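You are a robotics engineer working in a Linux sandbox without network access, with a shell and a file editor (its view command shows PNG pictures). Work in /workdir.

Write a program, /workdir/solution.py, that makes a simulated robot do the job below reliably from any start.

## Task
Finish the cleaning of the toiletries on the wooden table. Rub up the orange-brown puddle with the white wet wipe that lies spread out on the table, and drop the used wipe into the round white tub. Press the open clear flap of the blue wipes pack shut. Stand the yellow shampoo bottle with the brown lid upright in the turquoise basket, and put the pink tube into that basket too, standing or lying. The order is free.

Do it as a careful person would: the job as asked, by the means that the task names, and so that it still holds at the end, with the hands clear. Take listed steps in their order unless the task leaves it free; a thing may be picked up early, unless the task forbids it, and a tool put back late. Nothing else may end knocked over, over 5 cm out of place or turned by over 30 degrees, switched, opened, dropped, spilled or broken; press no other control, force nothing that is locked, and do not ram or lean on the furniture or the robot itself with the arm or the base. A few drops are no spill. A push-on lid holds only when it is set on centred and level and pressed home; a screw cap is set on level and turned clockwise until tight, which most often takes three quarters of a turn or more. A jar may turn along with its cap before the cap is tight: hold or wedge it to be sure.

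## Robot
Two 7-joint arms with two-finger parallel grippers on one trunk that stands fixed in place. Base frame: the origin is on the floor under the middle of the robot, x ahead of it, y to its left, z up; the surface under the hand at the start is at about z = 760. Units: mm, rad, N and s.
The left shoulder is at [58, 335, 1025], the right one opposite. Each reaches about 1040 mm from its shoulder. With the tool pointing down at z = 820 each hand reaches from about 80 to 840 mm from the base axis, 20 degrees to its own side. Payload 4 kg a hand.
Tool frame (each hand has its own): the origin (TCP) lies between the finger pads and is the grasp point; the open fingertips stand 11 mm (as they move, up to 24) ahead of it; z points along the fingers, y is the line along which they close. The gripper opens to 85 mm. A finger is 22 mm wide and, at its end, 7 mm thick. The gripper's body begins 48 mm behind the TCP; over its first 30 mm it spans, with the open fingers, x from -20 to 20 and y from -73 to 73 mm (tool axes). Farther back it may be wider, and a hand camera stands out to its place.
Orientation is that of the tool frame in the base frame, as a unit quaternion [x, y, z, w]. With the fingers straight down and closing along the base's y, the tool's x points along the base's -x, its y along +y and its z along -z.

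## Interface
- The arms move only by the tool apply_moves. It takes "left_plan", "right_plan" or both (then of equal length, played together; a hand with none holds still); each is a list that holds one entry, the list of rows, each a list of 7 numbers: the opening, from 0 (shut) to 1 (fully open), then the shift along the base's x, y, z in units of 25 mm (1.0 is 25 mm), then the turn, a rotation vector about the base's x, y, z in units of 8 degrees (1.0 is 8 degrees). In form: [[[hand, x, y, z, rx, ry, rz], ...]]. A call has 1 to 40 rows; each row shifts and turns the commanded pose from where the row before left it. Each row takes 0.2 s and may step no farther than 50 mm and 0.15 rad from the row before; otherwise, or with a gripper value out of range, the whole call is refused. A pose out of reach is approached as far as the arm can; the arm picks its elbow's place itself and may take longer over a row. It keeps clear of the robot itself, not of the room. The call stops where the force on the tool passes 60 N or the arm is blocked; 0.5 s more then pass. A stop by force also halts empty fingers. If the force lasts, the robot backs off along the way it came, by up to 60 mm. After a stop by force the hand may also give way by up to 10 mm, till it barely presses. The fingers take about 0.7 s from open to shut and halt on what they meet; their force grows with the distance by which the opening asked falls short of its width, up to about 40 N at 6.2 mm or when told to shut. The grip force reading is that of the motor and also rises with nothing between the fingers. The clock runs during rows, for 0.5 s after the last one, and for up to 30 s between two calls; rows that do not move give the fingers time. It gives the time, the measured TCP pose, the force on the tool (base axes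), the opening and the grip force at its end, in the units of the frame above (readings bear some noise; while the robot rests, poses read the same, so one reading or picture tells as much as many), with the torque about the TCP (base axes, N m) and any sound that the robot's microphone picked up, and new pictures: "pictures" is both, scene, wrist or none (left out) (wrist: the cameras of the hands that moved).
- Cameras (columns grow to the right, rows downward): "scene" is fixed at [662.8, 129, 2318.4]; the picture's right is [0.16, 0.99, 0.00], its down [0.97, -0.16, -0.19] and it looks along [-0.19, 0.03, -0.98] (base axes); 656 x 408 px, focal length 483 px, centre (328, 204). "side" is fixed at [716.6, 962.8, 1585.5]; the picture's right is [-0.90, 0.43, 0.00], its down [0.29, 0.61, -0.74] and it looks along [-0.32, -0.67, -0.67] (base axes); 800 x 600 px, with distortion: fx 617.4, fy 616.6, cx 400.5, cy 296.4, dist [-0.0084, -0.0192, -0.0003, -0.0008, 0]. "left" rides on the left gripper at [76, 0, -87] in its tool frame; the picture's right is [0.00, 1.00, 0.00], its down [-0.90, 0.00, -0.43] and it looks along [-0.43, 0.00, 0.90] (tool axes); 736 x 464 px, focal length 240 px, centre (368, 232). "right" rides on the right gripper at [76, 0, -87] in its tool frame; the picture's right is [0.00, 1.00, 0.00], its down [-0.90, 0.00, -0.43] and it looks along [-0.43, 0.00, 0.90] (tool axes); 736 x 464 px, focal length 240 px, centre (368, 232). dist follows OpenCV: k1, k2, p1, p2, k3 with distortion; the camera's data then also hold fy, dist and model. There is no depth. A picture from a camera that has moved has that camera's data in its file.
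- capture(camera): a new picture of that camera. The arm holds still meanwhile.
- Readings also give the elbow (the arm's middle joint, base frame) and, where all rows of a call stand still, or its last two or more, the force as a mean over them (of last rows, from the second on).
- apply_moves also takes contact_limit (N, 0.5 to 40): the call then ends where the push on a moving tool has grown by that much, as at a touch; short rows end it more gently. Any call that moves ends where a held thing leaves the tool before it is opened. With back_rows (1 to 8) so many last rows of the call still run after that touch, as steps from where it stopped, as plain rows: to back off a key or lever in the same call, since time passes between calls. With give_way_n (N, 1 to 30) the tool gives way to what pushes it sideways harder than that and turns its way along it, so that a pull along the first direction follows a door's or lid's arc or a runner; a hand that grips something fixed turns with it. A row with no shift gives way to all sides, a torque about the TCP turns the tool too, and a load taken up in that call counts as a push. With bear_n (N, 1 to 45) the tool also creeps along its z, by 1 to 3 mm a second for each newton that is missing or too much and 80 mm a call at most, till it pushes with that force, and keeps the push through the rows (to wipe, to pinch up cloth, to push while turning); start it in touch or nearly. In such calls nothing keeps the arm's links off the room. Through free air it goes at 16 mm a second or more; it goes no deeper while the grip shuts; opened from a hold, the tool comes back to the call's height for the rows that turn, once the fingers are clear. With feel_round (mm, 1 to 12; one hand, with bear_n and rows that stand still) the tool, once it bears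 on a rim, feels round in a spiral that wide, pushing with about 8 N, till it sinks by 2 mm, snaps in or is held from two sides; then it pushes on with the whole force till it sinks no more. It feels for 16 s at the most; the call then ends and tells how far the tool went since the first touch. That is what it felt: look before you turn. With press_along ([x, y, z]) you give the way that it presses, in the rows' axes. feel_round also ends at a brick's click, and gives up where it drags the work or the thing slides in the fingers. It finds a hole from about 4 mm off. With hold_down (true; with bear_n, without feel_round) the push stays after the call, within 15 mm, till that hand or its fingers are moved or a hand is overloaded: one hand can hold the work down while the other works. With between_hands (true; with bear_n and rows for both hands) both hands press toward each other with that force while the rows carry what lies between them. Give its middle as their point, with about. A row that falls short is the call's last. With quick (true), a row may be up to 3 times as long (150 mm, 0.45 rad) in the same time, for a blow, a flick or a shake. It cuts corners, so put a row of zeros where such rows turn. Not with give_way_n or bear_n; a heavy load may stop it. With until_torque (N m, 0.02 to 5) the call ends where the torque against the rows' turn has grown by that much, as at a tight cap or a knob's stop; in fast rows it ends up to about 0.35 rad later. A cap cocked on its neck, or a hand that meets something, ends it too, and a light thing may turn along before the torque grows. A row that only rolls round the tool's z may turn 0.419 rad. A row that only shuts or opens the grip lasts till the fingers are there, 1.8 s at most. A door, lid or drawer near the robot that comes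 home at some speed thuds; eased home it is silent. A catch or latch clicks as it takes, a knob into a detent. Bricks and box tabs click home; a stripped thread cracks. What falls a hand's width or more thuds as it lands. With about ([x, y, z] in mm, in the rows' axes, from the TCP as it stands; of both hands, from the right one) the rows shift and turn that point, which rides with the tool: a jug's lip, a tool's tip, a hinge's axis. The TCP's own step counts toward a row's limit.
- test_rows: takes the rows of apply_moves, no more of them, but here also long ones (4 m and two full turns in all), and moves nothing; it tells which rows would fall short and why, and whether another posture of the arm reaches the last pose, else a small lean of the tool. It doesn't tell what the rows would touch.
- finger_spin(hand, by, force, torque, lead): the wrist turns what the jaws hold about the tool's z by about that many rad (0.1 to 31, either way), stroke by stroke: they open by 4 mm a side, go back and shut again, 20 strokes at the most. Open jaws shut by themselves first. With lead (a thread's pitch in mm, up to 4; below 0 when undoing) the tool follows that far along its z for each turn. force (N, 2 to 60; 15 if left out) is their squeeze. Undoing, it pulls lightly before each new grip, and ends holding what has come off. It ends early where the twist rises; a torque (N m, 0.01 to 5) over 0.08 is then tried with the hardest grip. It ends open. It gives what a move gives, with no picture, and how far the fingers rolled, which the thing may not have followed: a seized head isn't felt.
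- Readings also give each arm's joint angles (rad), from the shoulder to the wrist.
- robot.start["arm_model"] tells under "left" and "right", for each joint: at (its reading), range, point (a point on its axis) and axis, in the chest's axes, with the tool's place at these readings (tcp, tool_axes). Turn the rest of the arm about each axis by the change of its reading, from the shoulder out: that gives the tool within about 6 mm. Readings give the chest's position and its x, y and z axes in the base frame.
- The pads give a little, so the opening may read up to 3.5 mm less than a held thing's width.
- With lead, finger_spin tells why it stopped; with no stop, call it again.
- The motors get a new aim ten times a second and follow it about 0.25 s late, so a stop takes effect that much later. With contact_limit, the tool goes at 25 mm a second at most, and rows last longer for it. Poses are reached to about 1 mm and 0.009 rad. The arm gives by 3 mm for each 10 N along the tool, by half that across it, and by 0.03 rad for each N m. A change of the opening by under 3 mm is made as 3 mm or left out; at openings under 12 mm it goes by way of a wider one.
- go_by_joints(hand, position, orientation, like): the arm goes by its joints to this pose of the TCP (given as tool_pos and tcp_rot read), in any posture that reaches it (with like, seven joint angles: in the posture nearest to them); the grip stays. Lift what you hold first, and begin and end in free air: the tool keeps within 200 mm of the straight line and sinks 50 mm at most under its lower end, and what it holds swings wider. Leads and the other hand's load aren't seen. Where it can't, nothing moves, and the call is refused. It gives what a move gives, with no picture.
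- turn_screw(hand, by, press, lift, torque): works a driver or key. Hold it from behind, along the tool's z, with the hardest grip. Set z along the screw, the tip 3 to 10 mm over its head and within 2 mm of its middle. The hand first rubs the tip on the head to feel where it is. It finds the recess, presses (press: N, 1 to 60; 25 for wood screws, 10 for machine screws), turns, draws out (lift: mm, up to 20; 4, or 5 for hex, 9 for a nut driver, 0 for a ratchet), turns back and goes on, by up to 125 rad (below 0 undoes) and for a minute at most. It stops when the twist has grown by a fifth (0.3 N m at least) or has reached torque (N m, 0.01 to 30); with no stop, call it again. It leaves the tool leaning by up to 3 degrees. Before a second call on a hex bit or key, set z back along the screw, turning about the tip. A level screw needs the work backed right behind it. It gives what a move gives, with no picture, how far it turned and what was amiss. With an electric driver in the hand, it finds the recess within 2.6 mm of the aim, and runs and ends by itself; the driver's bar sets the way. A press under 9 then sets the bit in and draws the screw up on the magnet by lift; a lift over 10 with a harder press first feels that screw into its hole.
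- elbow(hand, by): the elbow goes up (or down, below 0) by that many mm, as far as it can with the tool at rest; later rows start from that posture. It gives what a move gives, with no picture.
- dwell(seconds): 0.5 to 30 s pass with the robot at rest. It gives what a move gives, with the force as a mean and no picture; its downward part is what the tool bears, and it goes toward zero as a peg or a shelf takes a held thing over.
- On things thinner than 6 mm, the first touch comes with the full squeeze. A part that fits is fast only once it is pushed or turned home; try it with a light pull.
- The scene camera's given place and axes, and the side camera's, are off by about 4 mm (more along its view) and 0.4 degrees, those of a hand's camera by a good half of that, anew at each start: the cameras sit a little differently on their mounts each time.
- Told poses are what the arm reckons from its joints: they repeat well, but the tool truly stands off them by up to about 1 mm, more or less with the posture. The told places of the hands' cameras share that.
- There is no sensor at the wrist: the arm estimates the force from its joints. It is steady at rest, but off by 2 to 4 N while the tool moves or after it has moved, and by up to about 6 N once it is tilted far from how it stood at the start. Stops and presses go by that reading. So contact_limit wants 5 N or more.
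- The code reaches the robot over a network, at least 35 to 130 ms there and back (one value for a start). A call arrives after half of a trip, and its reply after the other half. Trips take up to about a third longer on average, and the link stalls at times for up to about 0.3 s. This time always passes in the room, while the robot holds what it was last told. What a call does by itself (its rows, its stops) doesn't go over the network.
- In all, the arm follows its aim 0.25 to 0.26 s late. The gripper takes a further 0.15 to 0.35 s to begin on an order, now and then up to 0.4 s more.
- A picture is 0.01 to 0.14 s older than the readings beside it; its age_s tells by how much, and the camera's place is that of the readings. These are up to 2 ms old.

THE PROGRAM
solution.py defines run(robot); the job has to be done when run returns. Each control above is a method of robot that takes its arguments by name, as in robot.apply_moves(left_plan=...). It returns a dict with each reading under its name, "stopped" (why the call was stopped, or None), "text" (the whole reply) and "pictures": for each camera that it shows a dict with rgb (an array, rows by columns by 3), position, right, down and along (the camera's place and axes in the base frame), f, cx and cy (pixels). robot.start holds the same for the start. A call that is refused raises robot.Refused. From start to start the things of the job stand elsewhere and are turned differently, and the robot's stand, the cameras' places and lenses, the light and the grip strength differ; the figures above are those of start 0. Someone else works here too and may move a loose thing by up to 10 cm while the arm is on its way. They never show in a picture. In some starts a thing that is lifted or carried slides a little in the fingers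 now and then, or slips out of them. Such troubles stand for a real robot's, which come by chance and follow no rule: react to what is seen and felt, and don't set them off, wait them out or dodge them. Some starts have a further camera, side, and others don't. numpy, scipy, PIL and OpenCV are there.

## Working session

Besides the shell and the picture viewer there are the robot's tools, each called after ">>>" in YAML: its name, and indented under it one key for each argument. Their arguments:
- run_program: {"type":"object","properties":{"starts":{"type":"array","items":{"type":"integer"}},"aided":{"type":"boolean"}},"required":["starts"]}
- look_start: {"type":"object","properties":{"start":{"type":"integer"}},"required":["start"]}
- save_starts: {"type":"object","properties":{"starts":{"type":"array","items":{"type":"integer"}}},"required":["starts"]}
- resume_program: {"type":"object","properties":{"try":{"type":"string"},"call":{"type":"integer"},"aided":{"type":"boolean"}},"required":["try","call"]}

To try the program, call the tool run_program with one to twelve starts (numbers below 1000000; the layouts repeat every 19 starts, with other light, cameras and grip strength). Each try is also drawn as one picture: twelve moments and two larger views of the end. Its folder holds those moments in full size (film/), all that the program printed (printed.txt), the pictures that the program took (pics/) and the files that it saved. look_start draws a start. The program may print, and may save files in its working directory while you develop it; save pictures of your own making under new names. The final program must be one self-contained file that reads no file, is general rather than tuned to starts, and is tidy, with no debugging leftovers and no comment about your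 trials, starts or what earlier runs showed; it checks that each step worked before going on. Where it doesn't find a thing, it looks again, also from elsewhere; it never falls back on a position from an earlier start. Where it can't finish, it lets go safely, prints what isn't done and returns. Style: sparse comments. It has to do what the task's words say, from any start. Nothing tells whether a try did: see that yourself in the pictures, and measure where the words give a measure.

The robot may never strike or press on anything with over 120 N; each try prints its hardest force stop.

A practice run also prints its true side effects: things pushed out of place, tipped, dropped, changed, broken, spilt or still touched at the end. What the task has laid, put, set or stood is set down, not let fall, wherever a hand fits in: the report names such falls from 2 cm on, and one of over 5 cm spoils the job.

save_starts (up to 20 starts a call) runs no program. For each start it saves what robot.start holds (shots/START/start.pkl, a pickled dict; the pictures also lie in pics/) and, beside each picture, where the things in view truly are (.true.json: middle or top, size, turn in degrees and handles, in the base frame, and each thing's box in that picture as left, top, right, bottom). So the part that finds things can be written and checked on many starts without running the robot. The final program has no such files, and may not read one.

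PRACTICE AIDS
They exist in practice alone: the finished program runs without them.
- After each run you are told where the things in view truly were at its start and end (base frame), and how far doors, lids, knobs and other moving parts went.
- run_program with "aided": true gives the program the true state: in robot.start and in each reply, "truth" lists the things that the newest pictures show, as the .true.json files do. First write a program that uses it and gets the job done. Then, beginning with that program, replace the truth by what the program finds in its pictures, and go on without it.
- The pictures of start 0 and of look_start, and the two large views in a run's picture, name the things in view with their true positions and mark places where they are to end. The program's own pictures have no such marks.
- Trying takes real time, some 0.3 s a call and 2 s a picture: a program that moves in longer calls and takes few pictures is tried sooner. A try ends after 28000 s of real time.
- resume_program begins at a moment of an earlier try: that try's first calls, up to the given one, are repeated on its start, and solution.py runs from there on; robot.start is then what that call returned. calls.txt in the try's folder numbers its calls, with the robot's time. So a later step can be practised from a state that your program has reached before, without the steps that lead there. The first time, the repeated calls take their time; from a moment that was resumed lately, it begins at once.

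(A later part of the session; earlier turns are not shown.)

>>> run_program:
  starts: [77,78,79,80,82,83]
  aided: true

```text
start 77: the program ran to its end; ended at 708 s after 366 calls; force stops 0; side effects: yellow bottle tipped; yellow bottle was dropped, not set down; shampoo bottle was let fall 9 cm into its place; picture: runs/016_start77/film.png
truly, at the start (base frame, mm): wet wipe middle [371.0, -25.0, 761.0], its own corners [[451.0, 41.0, 760.0], [273.0, 11.0, 760.0], [280.0, -26.0, 761.0], [457.0, 4.0, 761.0]], 66% lying open; waste tub middle [292.0, 428.0, 813.0], turned 172.0 degrees; wipes pack flap middle [434.0, -296.0, 823.0], turned to 120.0 degrees (shut 0.0, open 176.0); shampoo bottle middle [521.0, 105.0, 833.0], turned -2.0 degrees; basket top [598.0, 352.0, 764.0], turned 89.0 degrees; face wash tube middle [854.0, 222.0, 833.0], turned -82.0 degrees; plastic basket middle [598.0, 352.0, 800.0], turned 89.0 degrees; shampoo bottle lid middle [521.0, 105.0, 915.0], turned to -0.0 degrees (shut 0.0, open 150.0); wipes pack middle [427.0, -254.0, 778.0], turned -170.0 degrees; bottle cap middle [840.0, -147.0, 932.0], turned -90.0 degrees; bottle cap middle [854.0, -59.0, 920.0], turned -88.0 degrees
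truly, at the end (base frame, mm): wet wipe middle [371.0, -25.0, 761.0], its own corners [[451.0, 41.0, 760.0], [273.0, 11.0, 760.0], [280.0, -26.0, 761.0], [457.0, 4.0, 761.0]], 66% lying open; waste tub middle [292.0, 428.0, 813.0], turned 172.0 degrees; wipes pack flap middle [434.0, -296.0, 823.0], turned to 120.0 degrees (shut 0.0, open 176.0); shampoo bottle middle [575.0, 181.0, 778.0], turned -95.0 degrees; basket top [598.0, 352.0, 764.0], turned 89.0 degrees; face wash tube middle [644.0, -46.0, 775.0], turned 93.0 degrees; plastic basket middle [598.0, 352.0, 800.0], turned 89.0 degrees; wipes pack middle [427.0, -254.0, 778.0], turned -170.0 degrees; shampoo bottle lid middle [656.0, 175.0, 778.0], turned to 0.0 degrees (shut 0.0, open 150.0); body wash bottle lid middle [838.0, -248.0, 889.0], turned to -0.0 degrees (shut 0.0, open 150.0); tube cap middle [582.0, -48.0, 781.0], turned 93.0 degrees; bottle cap middle [840.0, -147.0, 932.0], turned -90.0 degrees; sun lotion tube middle [833.0, -354.0, 833.0], turned -98.0 degrees; bottle cap middle [852.0, 138.0, 924.0], turned -87.0 degrees
truly, parts that move: wipes pack flap turns from 0 (shut) to 176 (open) degrees: 120 at the start, 120 to 120 on the way, 120 at the end; shampoo bottle lid turns from 0 (shut) to 150 (open) degrees: -0 at the start, -0 to -0 on the way, 0 at the end; body wash bottle lid turns from 0 (shut) to 150 (open) degrees: -0 at the start, -0 to -0 on the way, -0 at the end
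Looking again: injected drop.
Looking again: injected drop.
Looking again: no way to take hold of the bottle.
Looking again: no way to take hold of the bottle.
Looking again: no way to take hold of the bottle.
Looking again: no way to take hold of the bottle.
Looking again: no way to take hold of the bottle.
Not done: putting the tube into the basket.
Not done: standing the shampoo in it.
Not done: rubbing up the puddle.

start 78: the program ran to its end; ended at 558 s after 306 calls; force stops 0; side effects: none; picture: runs/016_start78/film.png
truly, at the start (base frame, mm): wet wipe middle [371.0, 25.0, 761.0], its own corners [[451.0, 91.0, 760.0], [273.0, 61.0, 760.0], [280.0, 24.0, 761.0], [457.0, 54.0, 761.0]], 66% lying open; waste tub middle [325.0, 514.0, 813.0], turned -178.0 degrees; wipes pack flap middle [434.0, -246.0, 823.0], turned to 120.0 degrees (shut 0.0, open 176.0); shampoo bottle middle [701.0, 119.0, 833.0], turned 84.0 degrees; basket top [699.0, 406.0, 764.0], turned -103.0 degrees; face wash tube middle [854.0, 272.0, 833.0], turned -82.0 degrees; plastic basket middle [699.0, 406.0, 800.0], turned -103.0 degrees; shampoo bottle lid middle [701.0, 119.0, 915.0], turned to -0.0 degrees (shut 0.0, open 150.0); wipes pack middle [427.0, -204.0, 778.0], turned -170.0 degrees; bottle cap middle [852.0, 188.0, 924.0], turned -87.0 degrees
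truly, at the end (base frame, mm): wet wipe middle [371.0, 25.0, 761.0], its own corners [[451.0, 91.0, 760.0], [273.0, 61.0, 760.0], [280.0, 24.0, 761.0], [457.0, 54.0, 761.0]], 66% lying open; waste tub middle [325.0, 514.0, 813.0], turned -178.0 degrees; wipes pack flap middle [434.0, -246.0, 823.0], turned to 120.0 degrees (shut 0.0, open 176.0); shampoo bottle middle [679.0, 443.0, 836.0], turned -109.0 degrees; basket top [699.0, 409.0, 764.0], turned -102.0 degrees; face wash tube middle [691.0, 351.0, 836.0], turned 17.0 degrees; plastic basket middle [699.0, 409.0, 800.0], turned -102.0 degrees; shampoo bottle lid middle [679.0, 443.0, 918.0], turned to -0.0 degrees (shut 0.0, open 150.0); wipes pack middle [427.0, -204.0, 778.0], turned -170.0 degrees; tube cap middle [691.0, 351.0, 774.0], turned 17.0 degrees; bottle cap middle [852.0, 188.0, 924.0], turned -87.0 degrees; body wash bottle lid middle [838.0, -198.0, 889.0], turned to -0.0 degrees (shut 0.0, open 150.0); sun lotion tube middle [833.0, -304.0, 833.0], turned -98.0 degrees
truly, parts that move: wipes pack flap turns from 0 (shut) to 176 (open) degrees: 120 at the start, 120 to 120 on the way, 120 at the end; shampoo bottle lid turns from 0 (shut) to 150 (open) degrees: -0 at the start, -0 to -0 on the way, -0 at the end; body wash bottle lid turns from 0 (shut) to 150 (open) degrees: -0 at the start, -0 to -0 on the way, -0 at the end; soap pump slides from 0 (shut) to 13 (open) mm: -0 at the start, -0 to -0 on the way, -0 at the end
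Looking again: injected drop.
Looking again: the tube could not be set down.
Looking again: injected drop.
Looking again: the bottle has been moved.
Looking again: the bottle has been moved.
Not done: rubbing up the puddle.

start 79: the program ran to its end; ended at 562 s after 268 calls; force stops 0; side effects: yellow bottle tipped; yellow bottle was dropped, not set down; shampoo bottle was let fall 11 cm into its place; picture: runs/016_start79/film.png
truly, at the start (base frame, mm): wet wipe middle [371.0, -75.0, 761.0], its own corners [[451.0, -9.0, 760.0], [273.0, -39.0, 760.0], [280.0, -76.0, 761.0], [457.0, -46.0, 761.0]], 66% lying open; waste tub middle [477.0, 482.0, 813.0], turned -162.0 degrees; wipes pack flap middle [434.0, -346.0, 823.0], turned to 120.0 degrees (shut 0.0, open 176.0); shampoo bottle middle [704.0, -226.0, 833.0], turned -9.0 degrees; basket top [625.0, 188.0, 764.0], turned 63.0 degrees; face wash tube middle [854.0, 172.0, 833.0], turned -82.0 degrees; plastic basket middle [625.0, 188.0, 800.0], turned 63.0 degrees; wipes pack middle [427.0, -304.0, 778.0], turned -170.0 degrees; shampoo bottle lid middle [704.0, -226.0, 915.0], turned to -0.0 degrees (shut 0.0, open 150.0)
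truly, at the end (base frame, mm): wet wipe middle [371.0, -75.0, 761.0], its own corners [[451.0, -9.0, 760.0], [273.0, -39.0, 760.0], [280.0, -76.0, 761.0], [457.0, -46.0, 761.0]], 66% lying open; waste tub middle [477.0, 482.0, 813.0], turned -162.0 degrees; wipes pack flap middle [434.0, -346.0, 823.0], turned to 120.0 degrees (shut 0.0, open 176.0); shampoo bottle middle [668.0, 8.0, 778.0], turned -77.0 degrees; basket top [625.0, 188.0, 764.0], turned 63.0 degrees; face wash tube middle [599.0, 134.0, 836.0], turned 172.0 degrees; plastic basket middle [625.0, 188.0, 800.0], turned 63.0 degrees; wipes pack middle [427.0, -304.0, 778.0], turned -170.0 degrees; tube cap middle [599.0, 134.0, 774.0], turned 172.0 degrees; body wash bottle lid middle [838.0, -298.0, 889.0], turned to -0.0 degrees (shut 0.0, open 150.0); bottle cap middle [840.0, -197.0, 932.0], turned -90.0 degrees; sponge middle [550.0, 620.0, 776.0]; sun lotion tube middle [833.0, -404.0, 833.0], turned -98.0 degrees
truly, parts that move: wipes pack flap turns from 0 (shut) to 176 (open) degrees: 120 at the start, 120 to 120 on the way, 120 at the end; shampoo bottle lid turns from 0 (shut) to 150 (open) degrees: -0 at the start, -0 to -0 on the way, 0 at the end; body wash bottle lid turns from 0 (shut) to 150 (open) degrees: -0 at the start, -0 to -0 on the way, -0 at the end; soap pump slides from 0 (shut) to 13 (open) mm: -0 at the start, -0 to -0 on the way, -0 at the end
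Looking again: injected drop.
Looking again: injected drop.
Looking again: no way to take hold of the bottle.
Looking again: the bottle has been moved.
Looking again: the bottle has been moved.
Looking again: the bottle has been moved.
Looking again: the bottle has been moved.
Not done: standing the shampoo in it.
Not done: rubbing up the puddle.

start 80: the program ran to its end; ended at 589 s after 314 calls; force stops 0; side effects: none; picture: runs/016_start80/film.png
truly, at the start (base frame, mm): wet wipe middle [371.0, -75.0, 761.0], its own corners [[451.0, -9.0, 760.0], [273.0, -39.0, 760.0], [280.0, -76.0, 761.0], [457.0, -46.0, 761.0]], 66% lying open; waste tub middle [285.0, 510.0, 813.0], turned 106.0 degrees; wipes pack flap middle [434.0, -346.0, 823.0], turned to 120.0 degrees (shut 0.0, open 176.0); shampoo bottle middle [586.0, -8.0, 833.0], turned 3.0 degrees; basket top [649.0, 352.0, 764.0], turned 44.0 degrees; face wash tube middle [854.0, 172.0, 833.0], turned -82.0 degrees; plastic basket middle [649.0, 352.0, 800.0], turned 44.0 degrees; shampoo bottle lid middle [586.0, -8.0, 915.0], turned to -0.0 degrees (shut 0.0, open 150.0); wipes pack middle [427.0, -304.0, 778.0], turned -170.0 degrees
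truly, at the end (base frame, mm): wet wipe middle [371.0, -75.0, 761.0], its own corners [[451.0, -9.0, 760.0], [273.0, -39.0, 760.0], [280.0, -76.0, 761.0], [457.0, -46.0, 761.0]], 66% lying open; waste tub middle [285.0, 510.0, 813.0], turned 106.0 degrees; wipes pack flap middle [434.0, -346.0, 823.0], turned to 120.0 degrees (shut 0.0, open 176.0); shampoo bottle middle [660.0, 387.0, 836.0], turned 56.0 degrees; basket top [649.0, 352.0, 764.0], turned 44.0 degrees; face wash tube middle [607.0, 319.0, 836.0], turned 156.0 degrees; plastic basket middle [649.0, 352.0, 800.0], turned 44.0 degrees; shampoo bottle lid middle [660.0, 387.0, 918.0], turned to -0.0 degrees (shut 0.0, open 150.0); wipes pack middle [427.0, -304.0, 778.0], turned -170.0 degrees; tube cap middle [607.0, 319.0, 774.0], turned 156.0 degrees; body wash bottle lid middle [838.0, -298.0, 889.0], turned to -0.0 degrees (shut 0.0, open 150.0); bottle cap middle [840.0, -197.0, 932.0], turned -90.0 degrees; sponge middle [550.0, 620.0, 776.0]; sun lotion tube middle [833.0, -404.0, 833.0], turned -98.0 degrees
truly, parts that move: wipes pack flap turns from 0 (shut) to 176 (open) degrees: 120 at the start, 120 to 120 on the way, 120 at the end; shampoo bottle lid turns from 0 (shut) to 150 (open) degrees: -0 at the start, -0 to -0 on the way, -0 at the end; body wash bottle lid turns from 0 (shut) to 150 (open) degrees: -0 at the start, -0 to -0 on the way, -0 at the end; soap pump slides from 0 (shut) to 13 (open) mm: -0 at the start, -0 to -0 on the way, -0 at the end
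Looking again: injected drop.
Looking again: injected drop.
Looking again: the left arm was stopped: stopped in row 4 (left hand): the held thing left the tool; the commanded pose is now the measured one.
Looking again: the bottle has been moved.
Not done: rubbing up the puddle.

start 82: the program ran to its end; ended at 786 s after 423 calls; force stops 0; side effects: yellow bottle tipped; spilled 7 ml or g; something was spilt; picture: runs/016_start82/film.png
truly, at the start (base frame, mm): wet wipe middle [371.0, 25.0, 761.0], its own corners [[451.0, 91.0, 760.0], [273.0, 61.0, 760.0], [280.0, 24.0, 761.0], [457.0, 54.0, 761.0]], 66% lying open; waste tub middle [515.0, 510.0, 813.0], turned -148.0 degrees; wipes pack flap middle [434.0, -246.0, 823.0], turned to 120.0 degrees (shut 0.0, open 176.0); shampoo bottle middle [638.0, -92.0, 833.0], turned -124.0 degrees; basket top [617.0, 230.0, 764.0], turned 113.0 degrees; face wash tube middle [854.0, 272.0, 833.0], turned -82.0 degrees; plastic basket middle [617.0, 230.0, 800.0], turned 113.0 degrees; shampoo bottle lid middle [638.0, -92.0, 915.0], turned to -0.0 degrees (shut 0.0, open 150.0); wipes pack middle [427.0, -204.0, 778.0], turned -170.0 degrees
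truly, at the end (base frame, mm): wet wipe middle [371.0, 25.0, 761.0], its own corners [[451.0, 91.0, 760.0], [273.0, 61.0, 760.0], [280.0, 24.0, 761.0], [457.0, 54.0, 761.0]], 66% lying open; waste tub middle [515.0, 510.0, 813.0], turned -148.0 degrees; wipes pack flap middle [434.0, -246.0, 823.0], turned to 120.0 degrees (shut 0.0, open 176.0); shampoo bottle middle [320.0, 322.0, 858.0], turned -170.0 degrees; basket top [617.0, 230.0, 764.0], turned 113.0 degrees; face wash tube middle [763.0, 523.0, 775.0], turned 91.0 degrees; plastic basket middle [617.0, 230.0, 800.0], turned 113.0 degrees; wipes pack middle [427.0, -204.0, 778.0], turned -170.0 degrees; shampoo bottle lid middle [320.0, 322.0, 776.0], turned to -0.0 degrees (shut 0.0, open 150.0); tube cap middle [702.0, 523.0, 781.0], turned 91.0 degrees; bottle cap middle [852.0, 188.0, 924.0], turned -87.0 degrees; body wash bottle lid middle [838.0, -198.0, 889.0], turned to -0.0 degrees (shut 0.0, open 150.0); sun lotion tube middle [833.0, -304.0, 833.0], turned -98.0 degrees
truly, parts that move: wipes pack flap turns from 0 (shut) to 176 (open) degrees: 120 at the start, 120 to 120 on the way, 120 at the end; shampoo bottle lid turns from 0 (shut) to 150 (open) degrees: -0 at the start, -0 to -0 on the way, -0 at the end; body wash bottle lid turns from 0 (shut) to 150 (open) degrees: -0 at the start, -0 to -0 on the way, -0 at the end; soap pump slides from 0 (shut) to 13 (open) mm: -0 at the start, -0 to -0 on the way, -0 at the end
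Looking again: injected drop.
Looking again: injected drop.
Looking again: the right arm did not reach its goal.
Looking again: the bottle has been moved.
Looking again: the bottle has been moved.
Looking again: the fingers missed the bottle.
Not done: putting the tube into the basket.
Not done: standing the shampoo in it.
Not done: rubbing up the puddle.

start 83: the program ran to its end; ended at 373 s after 200 calls; force stops 0; side effects: yellow bottle tipped; picture: runs/016_start83/film.png
truly, at the start (base frame, mm): wet wipe middle [371.0, 25.0, 761.0], its own corners [[451.0, 91.0, 760.0], [273.0, 61.0, 760.0], [280.0, 24.0, 761.0], [457.0, 54.0, 761.0]], 66% lying open; waste tub middle [393.0, 632.0, 813.0], turned -154.0 degrees; wipes pack flap middle [434.0, -246.0, 823.0], turned to 120.0 degrees (shut 0.0, open 176.0); shampoo bottle middle [600.0, -36.0, 833.0], turned -171.0 degrees; basket top [671.0, 376.0, 764.0], turned 122.0 degrees; face wash tube middle [854.0, 272.0, 833.0], turned -82.0 degrees; plastic basket middle [671.0, 376.0, 800.0], turned 122.0 degrees; shampoo bottle lid middle [600.0, -36.0, 915.0], turned to -0.0 degrees (shut 0.0, open 150.0); wipes pack middle [427.0, -204.0, 778.0], turned -170.0 degrees; bottle cap middle [840.0, -97.0, 932.0], turned -90.0 degrees; bottle cap middle [852.0, 188.0, 924.0], turned -87.0 degrees
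truly, at the end (base frame, mm): wet wipe middle [371.0, 25.0, 761.0], its own corners [[451.0, 91.0, 760.0], [273.0, 61.0, 760.0], [280.0, 24.0, 761.0], [457.0, 54.0, 761.0]], 66% lying open; waste tub middle [393.0, 632.0, 813.0], turned -154.0 degrees; wipes pack flap middle [434.0, -246.0, 823.0], turned to 120.0 degrees (shut 0.0, open 176.0); shampoo bottle middle [694.0, 352.0, 861.0], turned -11.0 degrees; basket top [671.0, 376.0, 764.0], turned 122.0 degrees; face wash tube middle [646.0, 424.0, 836.0], turned 24.0 degrees; plastic basket middle [671.0, 376.0, 800.0], turned 122.0 degrees; wipes pack middle [427.0, -204.0, 778.0], turned -170.0 degrees; tube cap middle [646.0, 424.0, 774.0], turned 24.0 degrees; shampoo bottle lid middle [694.0, 352.0, 779.0], turned to -0.0 degrees (shut 0.0, open 150.0); bottle cap middle [852.0, 188.0, 924.0], turned -87.0 degrees; body wash bottle lid middle [838.0, -198.0, 889.0], turned to -0.0 degrees (shut 0.0, open 150.0); sun lotion tube middle [833.0, -304.0, 833.0], turned -98.0 degrees
truly, parts that move: wipes pack flap turns from 0 (shut) to 176 (open) degrees: 120 at the start, 120 to 120 on the way, 120 at the end; shampoo bottle lid turns from 0 (shut) to 150 (open) degrees: -0 at the start, -0 to -0 on the way, -0 at the end; body wash bottle lid turns from 0 (shut) to 150 (open) degrees: -0 at the start, -0 to -0 on the way, -0 at the end; soap pump slides from 0 (shut) to 13 (open) mm: -0 at the start, -0 to -0 on the way, -0 at the end
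Looking again: injected drop.
Looking again: injected drop.
Not done: rubbing up the puddle.
```

```bash
cd /workdir && for s in 77 82 83; do echo == $s; grep -E "PLAN|INJECT|PRINT|SEE (tube|bottle)|HOLD" runs/016_start$s/log.txt | awk '!/SEE bottle.*tilt 0 .*833.0\], -?[0-9.]+, 0\)/' | cut -c1-175 | head -52; done
```

```text
== 77
  SEE tube [848.0, 222.0, 833.0] yaw 96 tilt 0 q0.83 | true ([854.0, 222.0, 833.0], -82.0, 180) pic 6
PLAN tube left cost 0.82 h 96 w 26 az -64 tilt 60 cam 0.87 dt 5.4
  SEE tube [854.0, 222.0, 833.0] yaw 95 tilt 0 q0.81 | true ([854.0, 222.0, 833.0], -82.0, 180) pic 10
  HOLD tube held [ 2.  0. 96.] -> [ 3.  0. 96.] rot 0.0 [853.0, 220.0, 877.0] yaw 115 tilt 0 q0.71 | true ([853.0, 222.0, 878.0], -74.0, 179) pic 14
INJECT drop over table
PRINT Looking again: injected drop.
  SEE tube [723.0, 63.0, 777.0] yaw 29 tilt 93 q0.86 | true ([728.0, 61.0, 775.0], 31.0, 85) pic 24
PLAN tube NONE dt 5.8
PLAN tube left cost 0.83 h 79 w 55 az -61 tilt 19 cam 0.33 dt 5.4
  SEE tube [727.0, 64.0, 777.0] yaw 30 tilt 93 q0.92 | true ([728.0, 61.0, 775.0], 31.0, 85) pic 28
  HOLD tube held [ 0.  8. 79.] -> [ 0. 10. 78.] rot 0.0 [728.0, 64.0, 820.0] yaw 30 tilt 93 q0.95 | true ([729.0, 62.0, 821.0], 32.0, 84) pic 32
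  HOLD tube held [ 0. 10. 78.] -> [ 0.  8. 79.] rot 0.0 [641.0, -44.0, 904.0] yaw 90 tilt 93 q0.93 | true ([643.0, -46.0, 904.0], 91.0, 84) pic 36
  SEE tube [640.0, -45.0, 777.0] yaw 91 tilt 93 q0.87 | true ([643.0, -47.0, 775.0], 91.0, 85) pic 42
PLAN tube NONE dt 5.0
PLAN tube right cost 0.81 h 79 w 55 az 1 tilt 12 cam 0.21 dt 4.1
  SEE tube [641.0, -44.0, 777.0] yaw 90 tilt 93 q0.93 | true ([643.0, -47.0, 775.0], 91.0, 85) pic 46
  HOLD tube held [ 0.  7. 79.] -> [ 0.  9. 78.] rot 0.0 [642.0, -44.0, 820.0] yaw 90 tilt 93 q0.95 | true ([644.0, -46.0, 821.0], 92.0, 85) pic 50
  HOLD tube held [ 0.  9. 78.] -> [ 0.  6. 79.] rot 0.0 [641.0, -44.0, 905.0] yaw 90 tilt 93 q0.92 | true ([643.0, -46.0, 903.0], 92.0, 85) pic 54
  SEE tube [641.0, -44.0, 777.0] yaw 92 tilt 93 q0.87 | true ([644.0, -45.0, 775.0], 92.0, 85) pic 60
PLAN tube NONE dt 4.7
PLAN tube right cost 0.81 h 79 w 55 az 2 tilt 12 cam 0.21 dt 6.0
  SEE tube [641.0, -43.0, 777.0] yaw 91 tilt 93 q0.93 | true ([644.0, -45.0, 775.0], 92.0, 85) pic 64
  HOLD tube held [ 0.  7. 79.] -> [ 0.  9. 79.] rot 0.0 [641.0, -43.0, 821.0] yaw 91 tilt 93 q0.94 | true ([643.0, -45.0, 821.0], 93.0, 84) pic 68
  HOLD tube held [ 0.  9. 79.] -> [ 0.  8. 79.] rot 0.0 [642.0, -45.0, 902.0] yaw 90 tilt 93 q0.93 | true ([643.0, -45.0, 902.0], 92.0, 85) pic 72
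  SEE tube [640.0, -44.0, 777.0] yaw 92 tilt 93 q0.87 | true ([643.0, -46.0, 775.0], 92.0, 85) pic 78
PLAN tube NONE dt 5.0
PLAN tube right cost 0.81 h 79 w 55 az 2 tilt 12 cam 0.21 dt 3.2
  SEE tube [641.0, -44.0, 777.0] yaw 91 tilt 93 q0.93 | true ([643.0, -46.0, 775.0], 92.0, 85) pic 82
  HOLD tube held [ 0.  7. 79.] -> [ 0. 10. 78.] rot 0.0 [642.0, -44.0, 819.0] yaw 91 tilt 93 q0.94 | true ([644.0, -45.0, 820.0], 93.0, 85) pic 86
  HOLD tube held [ 0. 10. 78.] -> [ 0.  9. 79.] rot 0.0 [641.0, -44.0, 903.0] yaw 90 tilt 93 q0.93 | true ([643.0, -46.0, 903.0], 92.0, 85) pic 90
  SEE tube [641.0, -44.0, 777.0] yaw 92 tilt 93 q0.87 | true ([644.0, -45.0, 775.0], 92.0, 85) pic 96
PLAN tube NONE dt 7.3
PLAN tube right cost 0.81 h 79 w 55 az 2 tilt 12 cam 0.21 dt 5.0
  SEE tube [642.0, -43.0, 777.0] yaw 91 tilt 93 q0.93 | true ([644.0, -45.0, 775.0], 92.0, 85) pic 100
  HOLD tube held [ 0.  7. 79.] -> [-0.  9. 78.] rot 0.0 [642.0, -43.0, 820.0] yaw 91 tilt 93 q0.94 | true ([644.0, -45.0, 820.0], 94.0, 84) pic 104
  HOLD tube held [-0.  9. 78.] -> [-0.  8. 79.] rot 0.0 [640.0, -45.0, 903.0] yaw 90 tilt 93 q0.92 | true ([643.0, -46.0, 903.0], 93.0, 85) pic 108
  SEE tube [640.0, -44.0, 777.0] yaw 92 tilt 93 q0.87 | true ([644.0, -46.0, 775.0], 93.0, 85) pic 114
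PLAN bottle right cost 0.21 h 115 w 35 az -1 tilt 53 cam 0.79 dt 1.2
  HOLD bottle held [  6.   0. 115.] -> [  7.   0. 114.] rot 0.0 [519.0, 107.0, 879.0] yaw 177 tilt 0 q0.73 | true ([522.0, 106.0, 879.0], -2.0, 1) pic 122
INJECT drop over table
PRINT Looking again: injected drop.
  SEE bottle [572.0, 182.0, 778.0] yaw 85 tilt 90 q0.87 | true ([575.0, 181.0, 778.0], -95.0, 90) pic 132
  SEE tube [641.0, -44.0, 777.0] yaw 92 tilt 93 q0.89 | true ([644.0, -46.0, 775.0], 93.0, 85) pic 132
PLAN bottle NONE dt 0.7
PLAN bottle NONE dt 0.7
PRINT Looking again: no way to take hold of the bottle.
  SEE bottle [572.0, 183.0, 778.0] yaw 85 tilt 90 q0.86 | true ([575.0, 181.0, 778.0], -95.0, 90) pic 142
  SEE tube [641.0, -43.0, 777.0] yaw 92 tilt 93 q0.89 | true ([644.0, -46.0, 775.0], 93.0, 85) pic 142
PLAN bottle NONE dt 0.9
PLAN bottle NONE dt 0.8
PRINT Looking again: no way to take hold of the bottle.
  SEE bottle [572.0, 182.0, 778.0] yaw 85 tilt 90 q0.86 | true ([575.0, 181.0, 778.0], -95.0, 90) pic 152
== 82
  SEE tube [855.0, 270.0, 833.0] yaw 92 tilt 0 q0.80 | true ([854.0, 272.0, 833.0], -82.0, 180) pic 6
PLAN tube left cost 0.91 h 96 w 26 az -60 tilt 68 cam 0.92 dt 4.9
  SEE tube [855.0, 267.0, 833.0] yaw 94 tilt 0 q0.82 | true ([854.0, 272.0, 833.0], -82.0, 180) pic 10
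  HOLD tube held [ 2.  0. 96.] -> [ 8.  0. 98.] rot 0.0 [858.0, 262.0, 876.0] yaw 122 tilt 0 q0.61 | true ([852.0, 272.0, 879.0], -66.0, 178) pic 14
INJECT drop over table
PRINT Looking again: injected drop.
  SEE tube [771.0, 440.0, 777.0] yaw 102 tilt 93 q0.84 | true ([770.0, 442.0, 775.0], 101.0, 85) pic 24
PLAN tube NONE dt 3.7
PLAN tube left cost 0.83 h 79 w 55 az 12 tilt 19 cam 0.33 dt 4.9
  SEE tube [772.0, 442.0, 777.0] yaw 103 tilt 93 q0.90 | true ([770.0, 442.0, 775.0], 101.0, 85) pic 28
  HOLD tube held [ 0.  8. 79.] -> [-0. 11. 77.] rot 0.0 [774.0, 443.0, 817.0] yaw 103 tilt 93 q0.90 | true ([772.0, 442.0, 819.0], 102.0, 85) pic 32
  HOLD tube held [-0. 11. 77.] -> [-0. 11. 77.] rot 0.0 [765.0, 524.0, 903.0] yaw 90 tilt 93 q0.90 | true ([762.0, 523.0, 903.0], 90.0, 85) pic 36
  SEE tube [766.0, 527.0, 777.0] yaw 88 tilt 93 q0.84 | true ([763.0, 529.0, 775.0], 88.0, 85) pic 42
PLAN tube NONE dt 0.9
PLAN tube left cost 0.83 h 79 w 55 az -2 tilt 19 cam 0.33 dt 1.2
  SEE tube [765.0, 528.0, 777.0] yaw 88 tilt 93 q0.90 | true ([763.0, 529.0, 775.0], 88.0, 85) pic 46
  HOLD tube held [ 0.  8. 79.] -> [-0.  9. 79.] rot 0.0 [764.0, 528.0, 821.0] yaw 88 tilt 93 q0.91 | true ([762.0, 529.0, 820.0], 88.0, 85) pic 50
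  HOLD tube held [-0.  9. 79.] -> [-0.  8. 79.] rot 0.0 [765.0, 524.0, 902.0] yaw 90 tilt 93 q0.91 | true ([763.0, 524.0, 901.0], 90.0, 85) pic 54
  SEE tube [767.0, 522.0, 777.0] yaw 91 tilt 93 q0.84 | true ([764.0, 524.0, 775.0], 91.0, 85) pic 60
PLAN tube NONE dt 1.0
PLAN tube left cost 0.83 h 79 w 55 az 1 tilt 19 cam 0.33 dt 1.6
  SEE tube [766.0, 524.0, 777.0] yaw 90 tilt 93 q0.91 | true ([764.0, 524.0, 775.0], 91.0, 85) pic 64
  HOLD tube held [ 0.  8. 79.] -> [-0.  8. 79.] rot 0.0 [765.0, 523.0, 821.0] yaw 90 tilt 93 q0.90 | true ([763.0, 524.0, 820.0], 90.0, 85) pic 68
  HOLD tube held [-0.  8. 79.] -> [-0.  8. 79.] rot 0.0 [765.0, 525.0, 902.0] yaw 90 tilt 93 q0.90 | true ([763.0, 525.0, 901.0], 89.0, 85) pic 72
  SEE tube [766.0, 522.0, 777.0] yaw 90 tilt 93 q0.84 | true ([764.0, 524.0, 775.0], 90.0, 85) pic 78
PLAN tube NONE dt 2.2
PLAN tube left cost 0.83 h 79 w 55 az -0 tilt 19 cam 0.33 dt 1.4
  SEE tube [766.0, 524.0, 777.0] yaw 90 tilt 93 q0.91 | true ([764.0, 524.0, 775.0], 90.0, 85) pic 82
  HOLD tube held [ 0.  8. 79.] -> [-0.  9. 79.] rot 0.0 [766.0, 525.0, 820.0] yaw 90 tilt 93 q0.91 | true ([763.0, 525.0, 820.0], 90.0, 85) pic 86
  HOLD tube held [-0.  9. 79.] -> [ 0.  8. 79.] rot 0.0 [765.0, 524.0, 903.0] yaw 90 tilt 93 q0.91 | true ([763.0, 524.0, 902.0], 90.0, 85) pic 90
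  SEE tube [766.0, 522.0, 777.0] yaw 90 tilt 93 q0.84 | true ([763.0, 524.0, 775.0], 90.0, 85) pic 96
PLAN tube NONE dt 0.8
PLAN tube left cost 0.83 h 79 w 55 az 0 tilt 19 cam 0.33 dt 1.4
  SEE tube [766.0, 524.0, 777.0] yaw 90 tilt 93 q0.90 | true ([763.0, 524.0, 775.0], 90.0, 85) pic 100
  HOLD tube held [ 0.  8. 79.] -> [ 0.  9. 79.] rot 0.0 [766.0, 524.0, 821.0] yaw 90 tilt 93 q0.91 | true ([764.0, 524.0, 820.0], 90.0, 84) pic 104
  HOLD tube held [ 0.  9. 79.] -> [ 0.  9. 79.] rot 0.0 [765.0, 524.0, 903.0] yaw 90 tilt 93 q0.90 | true ([763.0, 524.0, 902.0], 90.0, 85) pic 108
  SEE tube [766.0, 521.0, 777.0] yaw 90 tilt 93 q0.84 | true ([763.0, 523.0, 775.0], 91.0, 85) pic 114
PLAN bottle right cost 0.21 h 115 w 35 az 51 tilt 53 cam 0.79 dt 1.0
  HOLD bottle held [ -6.   0. 115.] -> [ -6.   0. 117.] rot 0.0 [639.0, -93.0, 875.0] yaw 50 tilt 0 q0.76 | true ([639.0, -93.0, 878.0], -124.0, 1) pic 122
INJECT drop over table
PRINT Looking again: injected drop.
  SEE bottle [705.0, -19.0, 778.0] yaw -37 tilt 90 q0.73 | true ([709.0, -12.0, 778.0], -37.0, 90) pic 132
  SEE tube [765.0, 521.0, 777.0] yaw 90 tilt 93 q0.81 | true ([763.0, 523.0, 775.0], 91.0, 85) pic 132
PLAN bottle NONE dt 29.8
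PLAN bottle right cost 0.95 h 101 w 69 az 53 tilt 45 cam 0.71 dt 2.1
  SEE bottle [703.0, -20.0, 778.0] yaw -37 tilt 90 q0.79 | true ([709.0, -12.0, 778.0], -37.0, 90) pic 136
  HOLD bottle held [ -0.   6. 101.] -> [ -0.   7. 105.] rot 0.0 [705.0, -16.0, 822.0] yaw -37 tilt 90 q0.87 | true ([709.0, -11.0, 823.0], -37.0, 90) pic 140
  HOLD bottle held [ -0.   7. 105.] -> [ -0.   8. 106.] rot 0.0 [319.0, 325.0, 956.0] yaw -165 tilt 0 q0.90 | true ([320.0, 323.0, 950.0], -169.0, 180) pic 144
  SEE bottle [321.0, 308.0, 863.0] yaw 178 tilt 13 q0.68 | true ([320.0, 322.0, 858.0], -169.0, 180) pic 150
  SEE tube [766.0, 521.0, 777.0] yaw 90 tilt 93 q0.84 | true ([763.0, 523.0, 775.0], 91.0, 85) pic 150
PLAN bottle right cost 0.58 h 100 w 36 az -8 tilt 54 cam 0.78 dt 3.8
PRINT Looking again: the right arm did not reach its goal.
== 83
  SEE tube [856.0, 271.0, 833.0] yaw 95 tilt 0 q0.77 | true ([854.0, 272.0, 833.0], -82.0, 180) pic 6
PLAN tube left cost 1.02 h 96 w 26 az -57 tilt 53 cam 0.79 dt 3.6
  SEE tube [855.0, 267.0, 833.0] yaw 97 tilt 0 q0.85 | true ([854.0, 272.0, 833.0], -82.0, 180) pic 10
  HOLD tube held [ 2.  0. 96.] -> [  2.   0. 100.] rot 0.0 [855.0, 266.0, 874.0] yaw 125 tilt 0 q0.66 | true ([852.0, 273.0, 877.0], -66.0, 178) pic 14
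INJECT drop over table
PRINT Looking again: injected drop.
  SEE tube [693.0, 38.0, 777.0] yaw -8 tilt 93 q0.75 | true ([692.0, 41.0, 775.0], -6.0, 85) pic 24
PLAN tube NONE dt 17.9
PLAN tube left cost 0.98 h 78 w 55 az -98 tilt 35 cam 0.57 dt 7.1
  SEE tube [691.0, 38.0, 777.0] yaw -7 tilt 93 q0.86 | true ([692.0, 41.0, 775.0], -6.0, 85) pic 28
  HOLD tube held [ 0. -8. 78.] -> [  0. -13.  76.] rot 0.0 [692.0, 36.0, 817.0] yaw 173 tilt 93 q0.91 | true ([692.0, 40.0, 820.0], -5.0, 84) pic 32
  HOLD tube held [  0. -13.  76.] -> [  0. -10.  79.] rot 0.0 [563.0, 120.0, 906.0] yaw -90 tilt 93 q0.92 | true ([561.0, 119.0, 906.0], 91.0, 84) pic 36
  SEE tube [566.0, 118.0, 777.0] yaw 91 tilt 93 q0.83 | true ([564.0, 120.0, 775.0], 92.0, 85) pic 42
PLAN tube left cost 1.96 h 95 w 58 az 1 tilt 18 cam -0.31 dt 14.6
  SEE tube [571.0, 119.0, 777.0] yaw 92 tilt 93 q0.89 | true ([564.0, 120.0, 775.0], 92.0, 85) pic 46
  HOLD tube held [ 0. -8. 95.] -> [ 0. -9. 96.] rot 0.0 [570.0, 119.0, 821.0] yaw -88 tilt 93 q0.87 | true ([564.0, 119.0, 820.0], 92.0, 84) pic 50
  HOLD tube held [ 0. -9. 96.] -> [ -0. -11.  96.] rot 0.0 [647.0, 420.0, 961.0] yaw -150 tilt 0 q0.91 | true ([647.0, 420.0, 955.0], 24.0, 177) pic 54
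  SEE tube [647.0, 422.0, 837.0] yaw 27 tilt 0 q0.61 | true ([646.0, 424.0, 836.0], 24.0, 180) pic 60
PLAN bottle left cost 0.21 h 115 w 35 az 12 tilt 53 cam 0.79 dt 1.0
  HOLD bottle held [ -6.   0. 115.] -> [ -6.   0. 113.] rot 0.0 [603.0, -35.0, 880.0] yaw 9 tilt 0 q0.85 | true ([601.0, -36.0, 879.0], -171.0, 1) pic 68
INJECT drop over table
PRINT Looking again: injected drop.
  SEE bottle [676.0, 164.0, 778.0] yaw -80 tilt 90 q0.81 | true ([682.0, 167.0, 778.0], 100.0, 90) pic 78
  SEE tube [645.0, 423.0, 837.0] yaw 26 tilt 0 q0.57 | true ([646.0, 424.0, 836.0], 24.0, 180) pic 78
PLAN bottle left cost 1.00 h 101 w 69 az 10 tilt 52 cam 0.79 dt 1.8
  SEE bottle [674.0, 164.0, 778.0] yaw -80 tilt 90 q0.82 | true ([682.0, 167.0, 778.0], 100.0, 90) pic 82
  HOLD bottle held [ -0.   5. 101.] -> [  0.  -1. 101.] rot 0.0 [674.0, 165.0, 828.0] yaw -80 tilt 90 q0.93 | true ([684.0, 167.0, 821.0], 101.0, 90) pic 86
  HOLD bottle held [  0.  -1. 101.] -> [ -0.   2. 108.] rot 0.0 [691.0, 352.0, 956.0] yaw 165 tilt 0 q0.91 | true ([692.0, 355.0, 952.0], -11.0, 179) pic 90
  SEE bottle [698.0, 355.0, 837.0] yaw 161 tilt 0 q0.51 | true ([694.0, 352.0, 861.0], -11.0, 180) pic 96
  SEE tube [647.0, 422.0, 837.0] yaw 26 tilt 0 q0.61 | true ([646.0, 424.0, 836.0], 24.0, 180) pic 96
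PRINT Not done: rubbing up the puddle.
```

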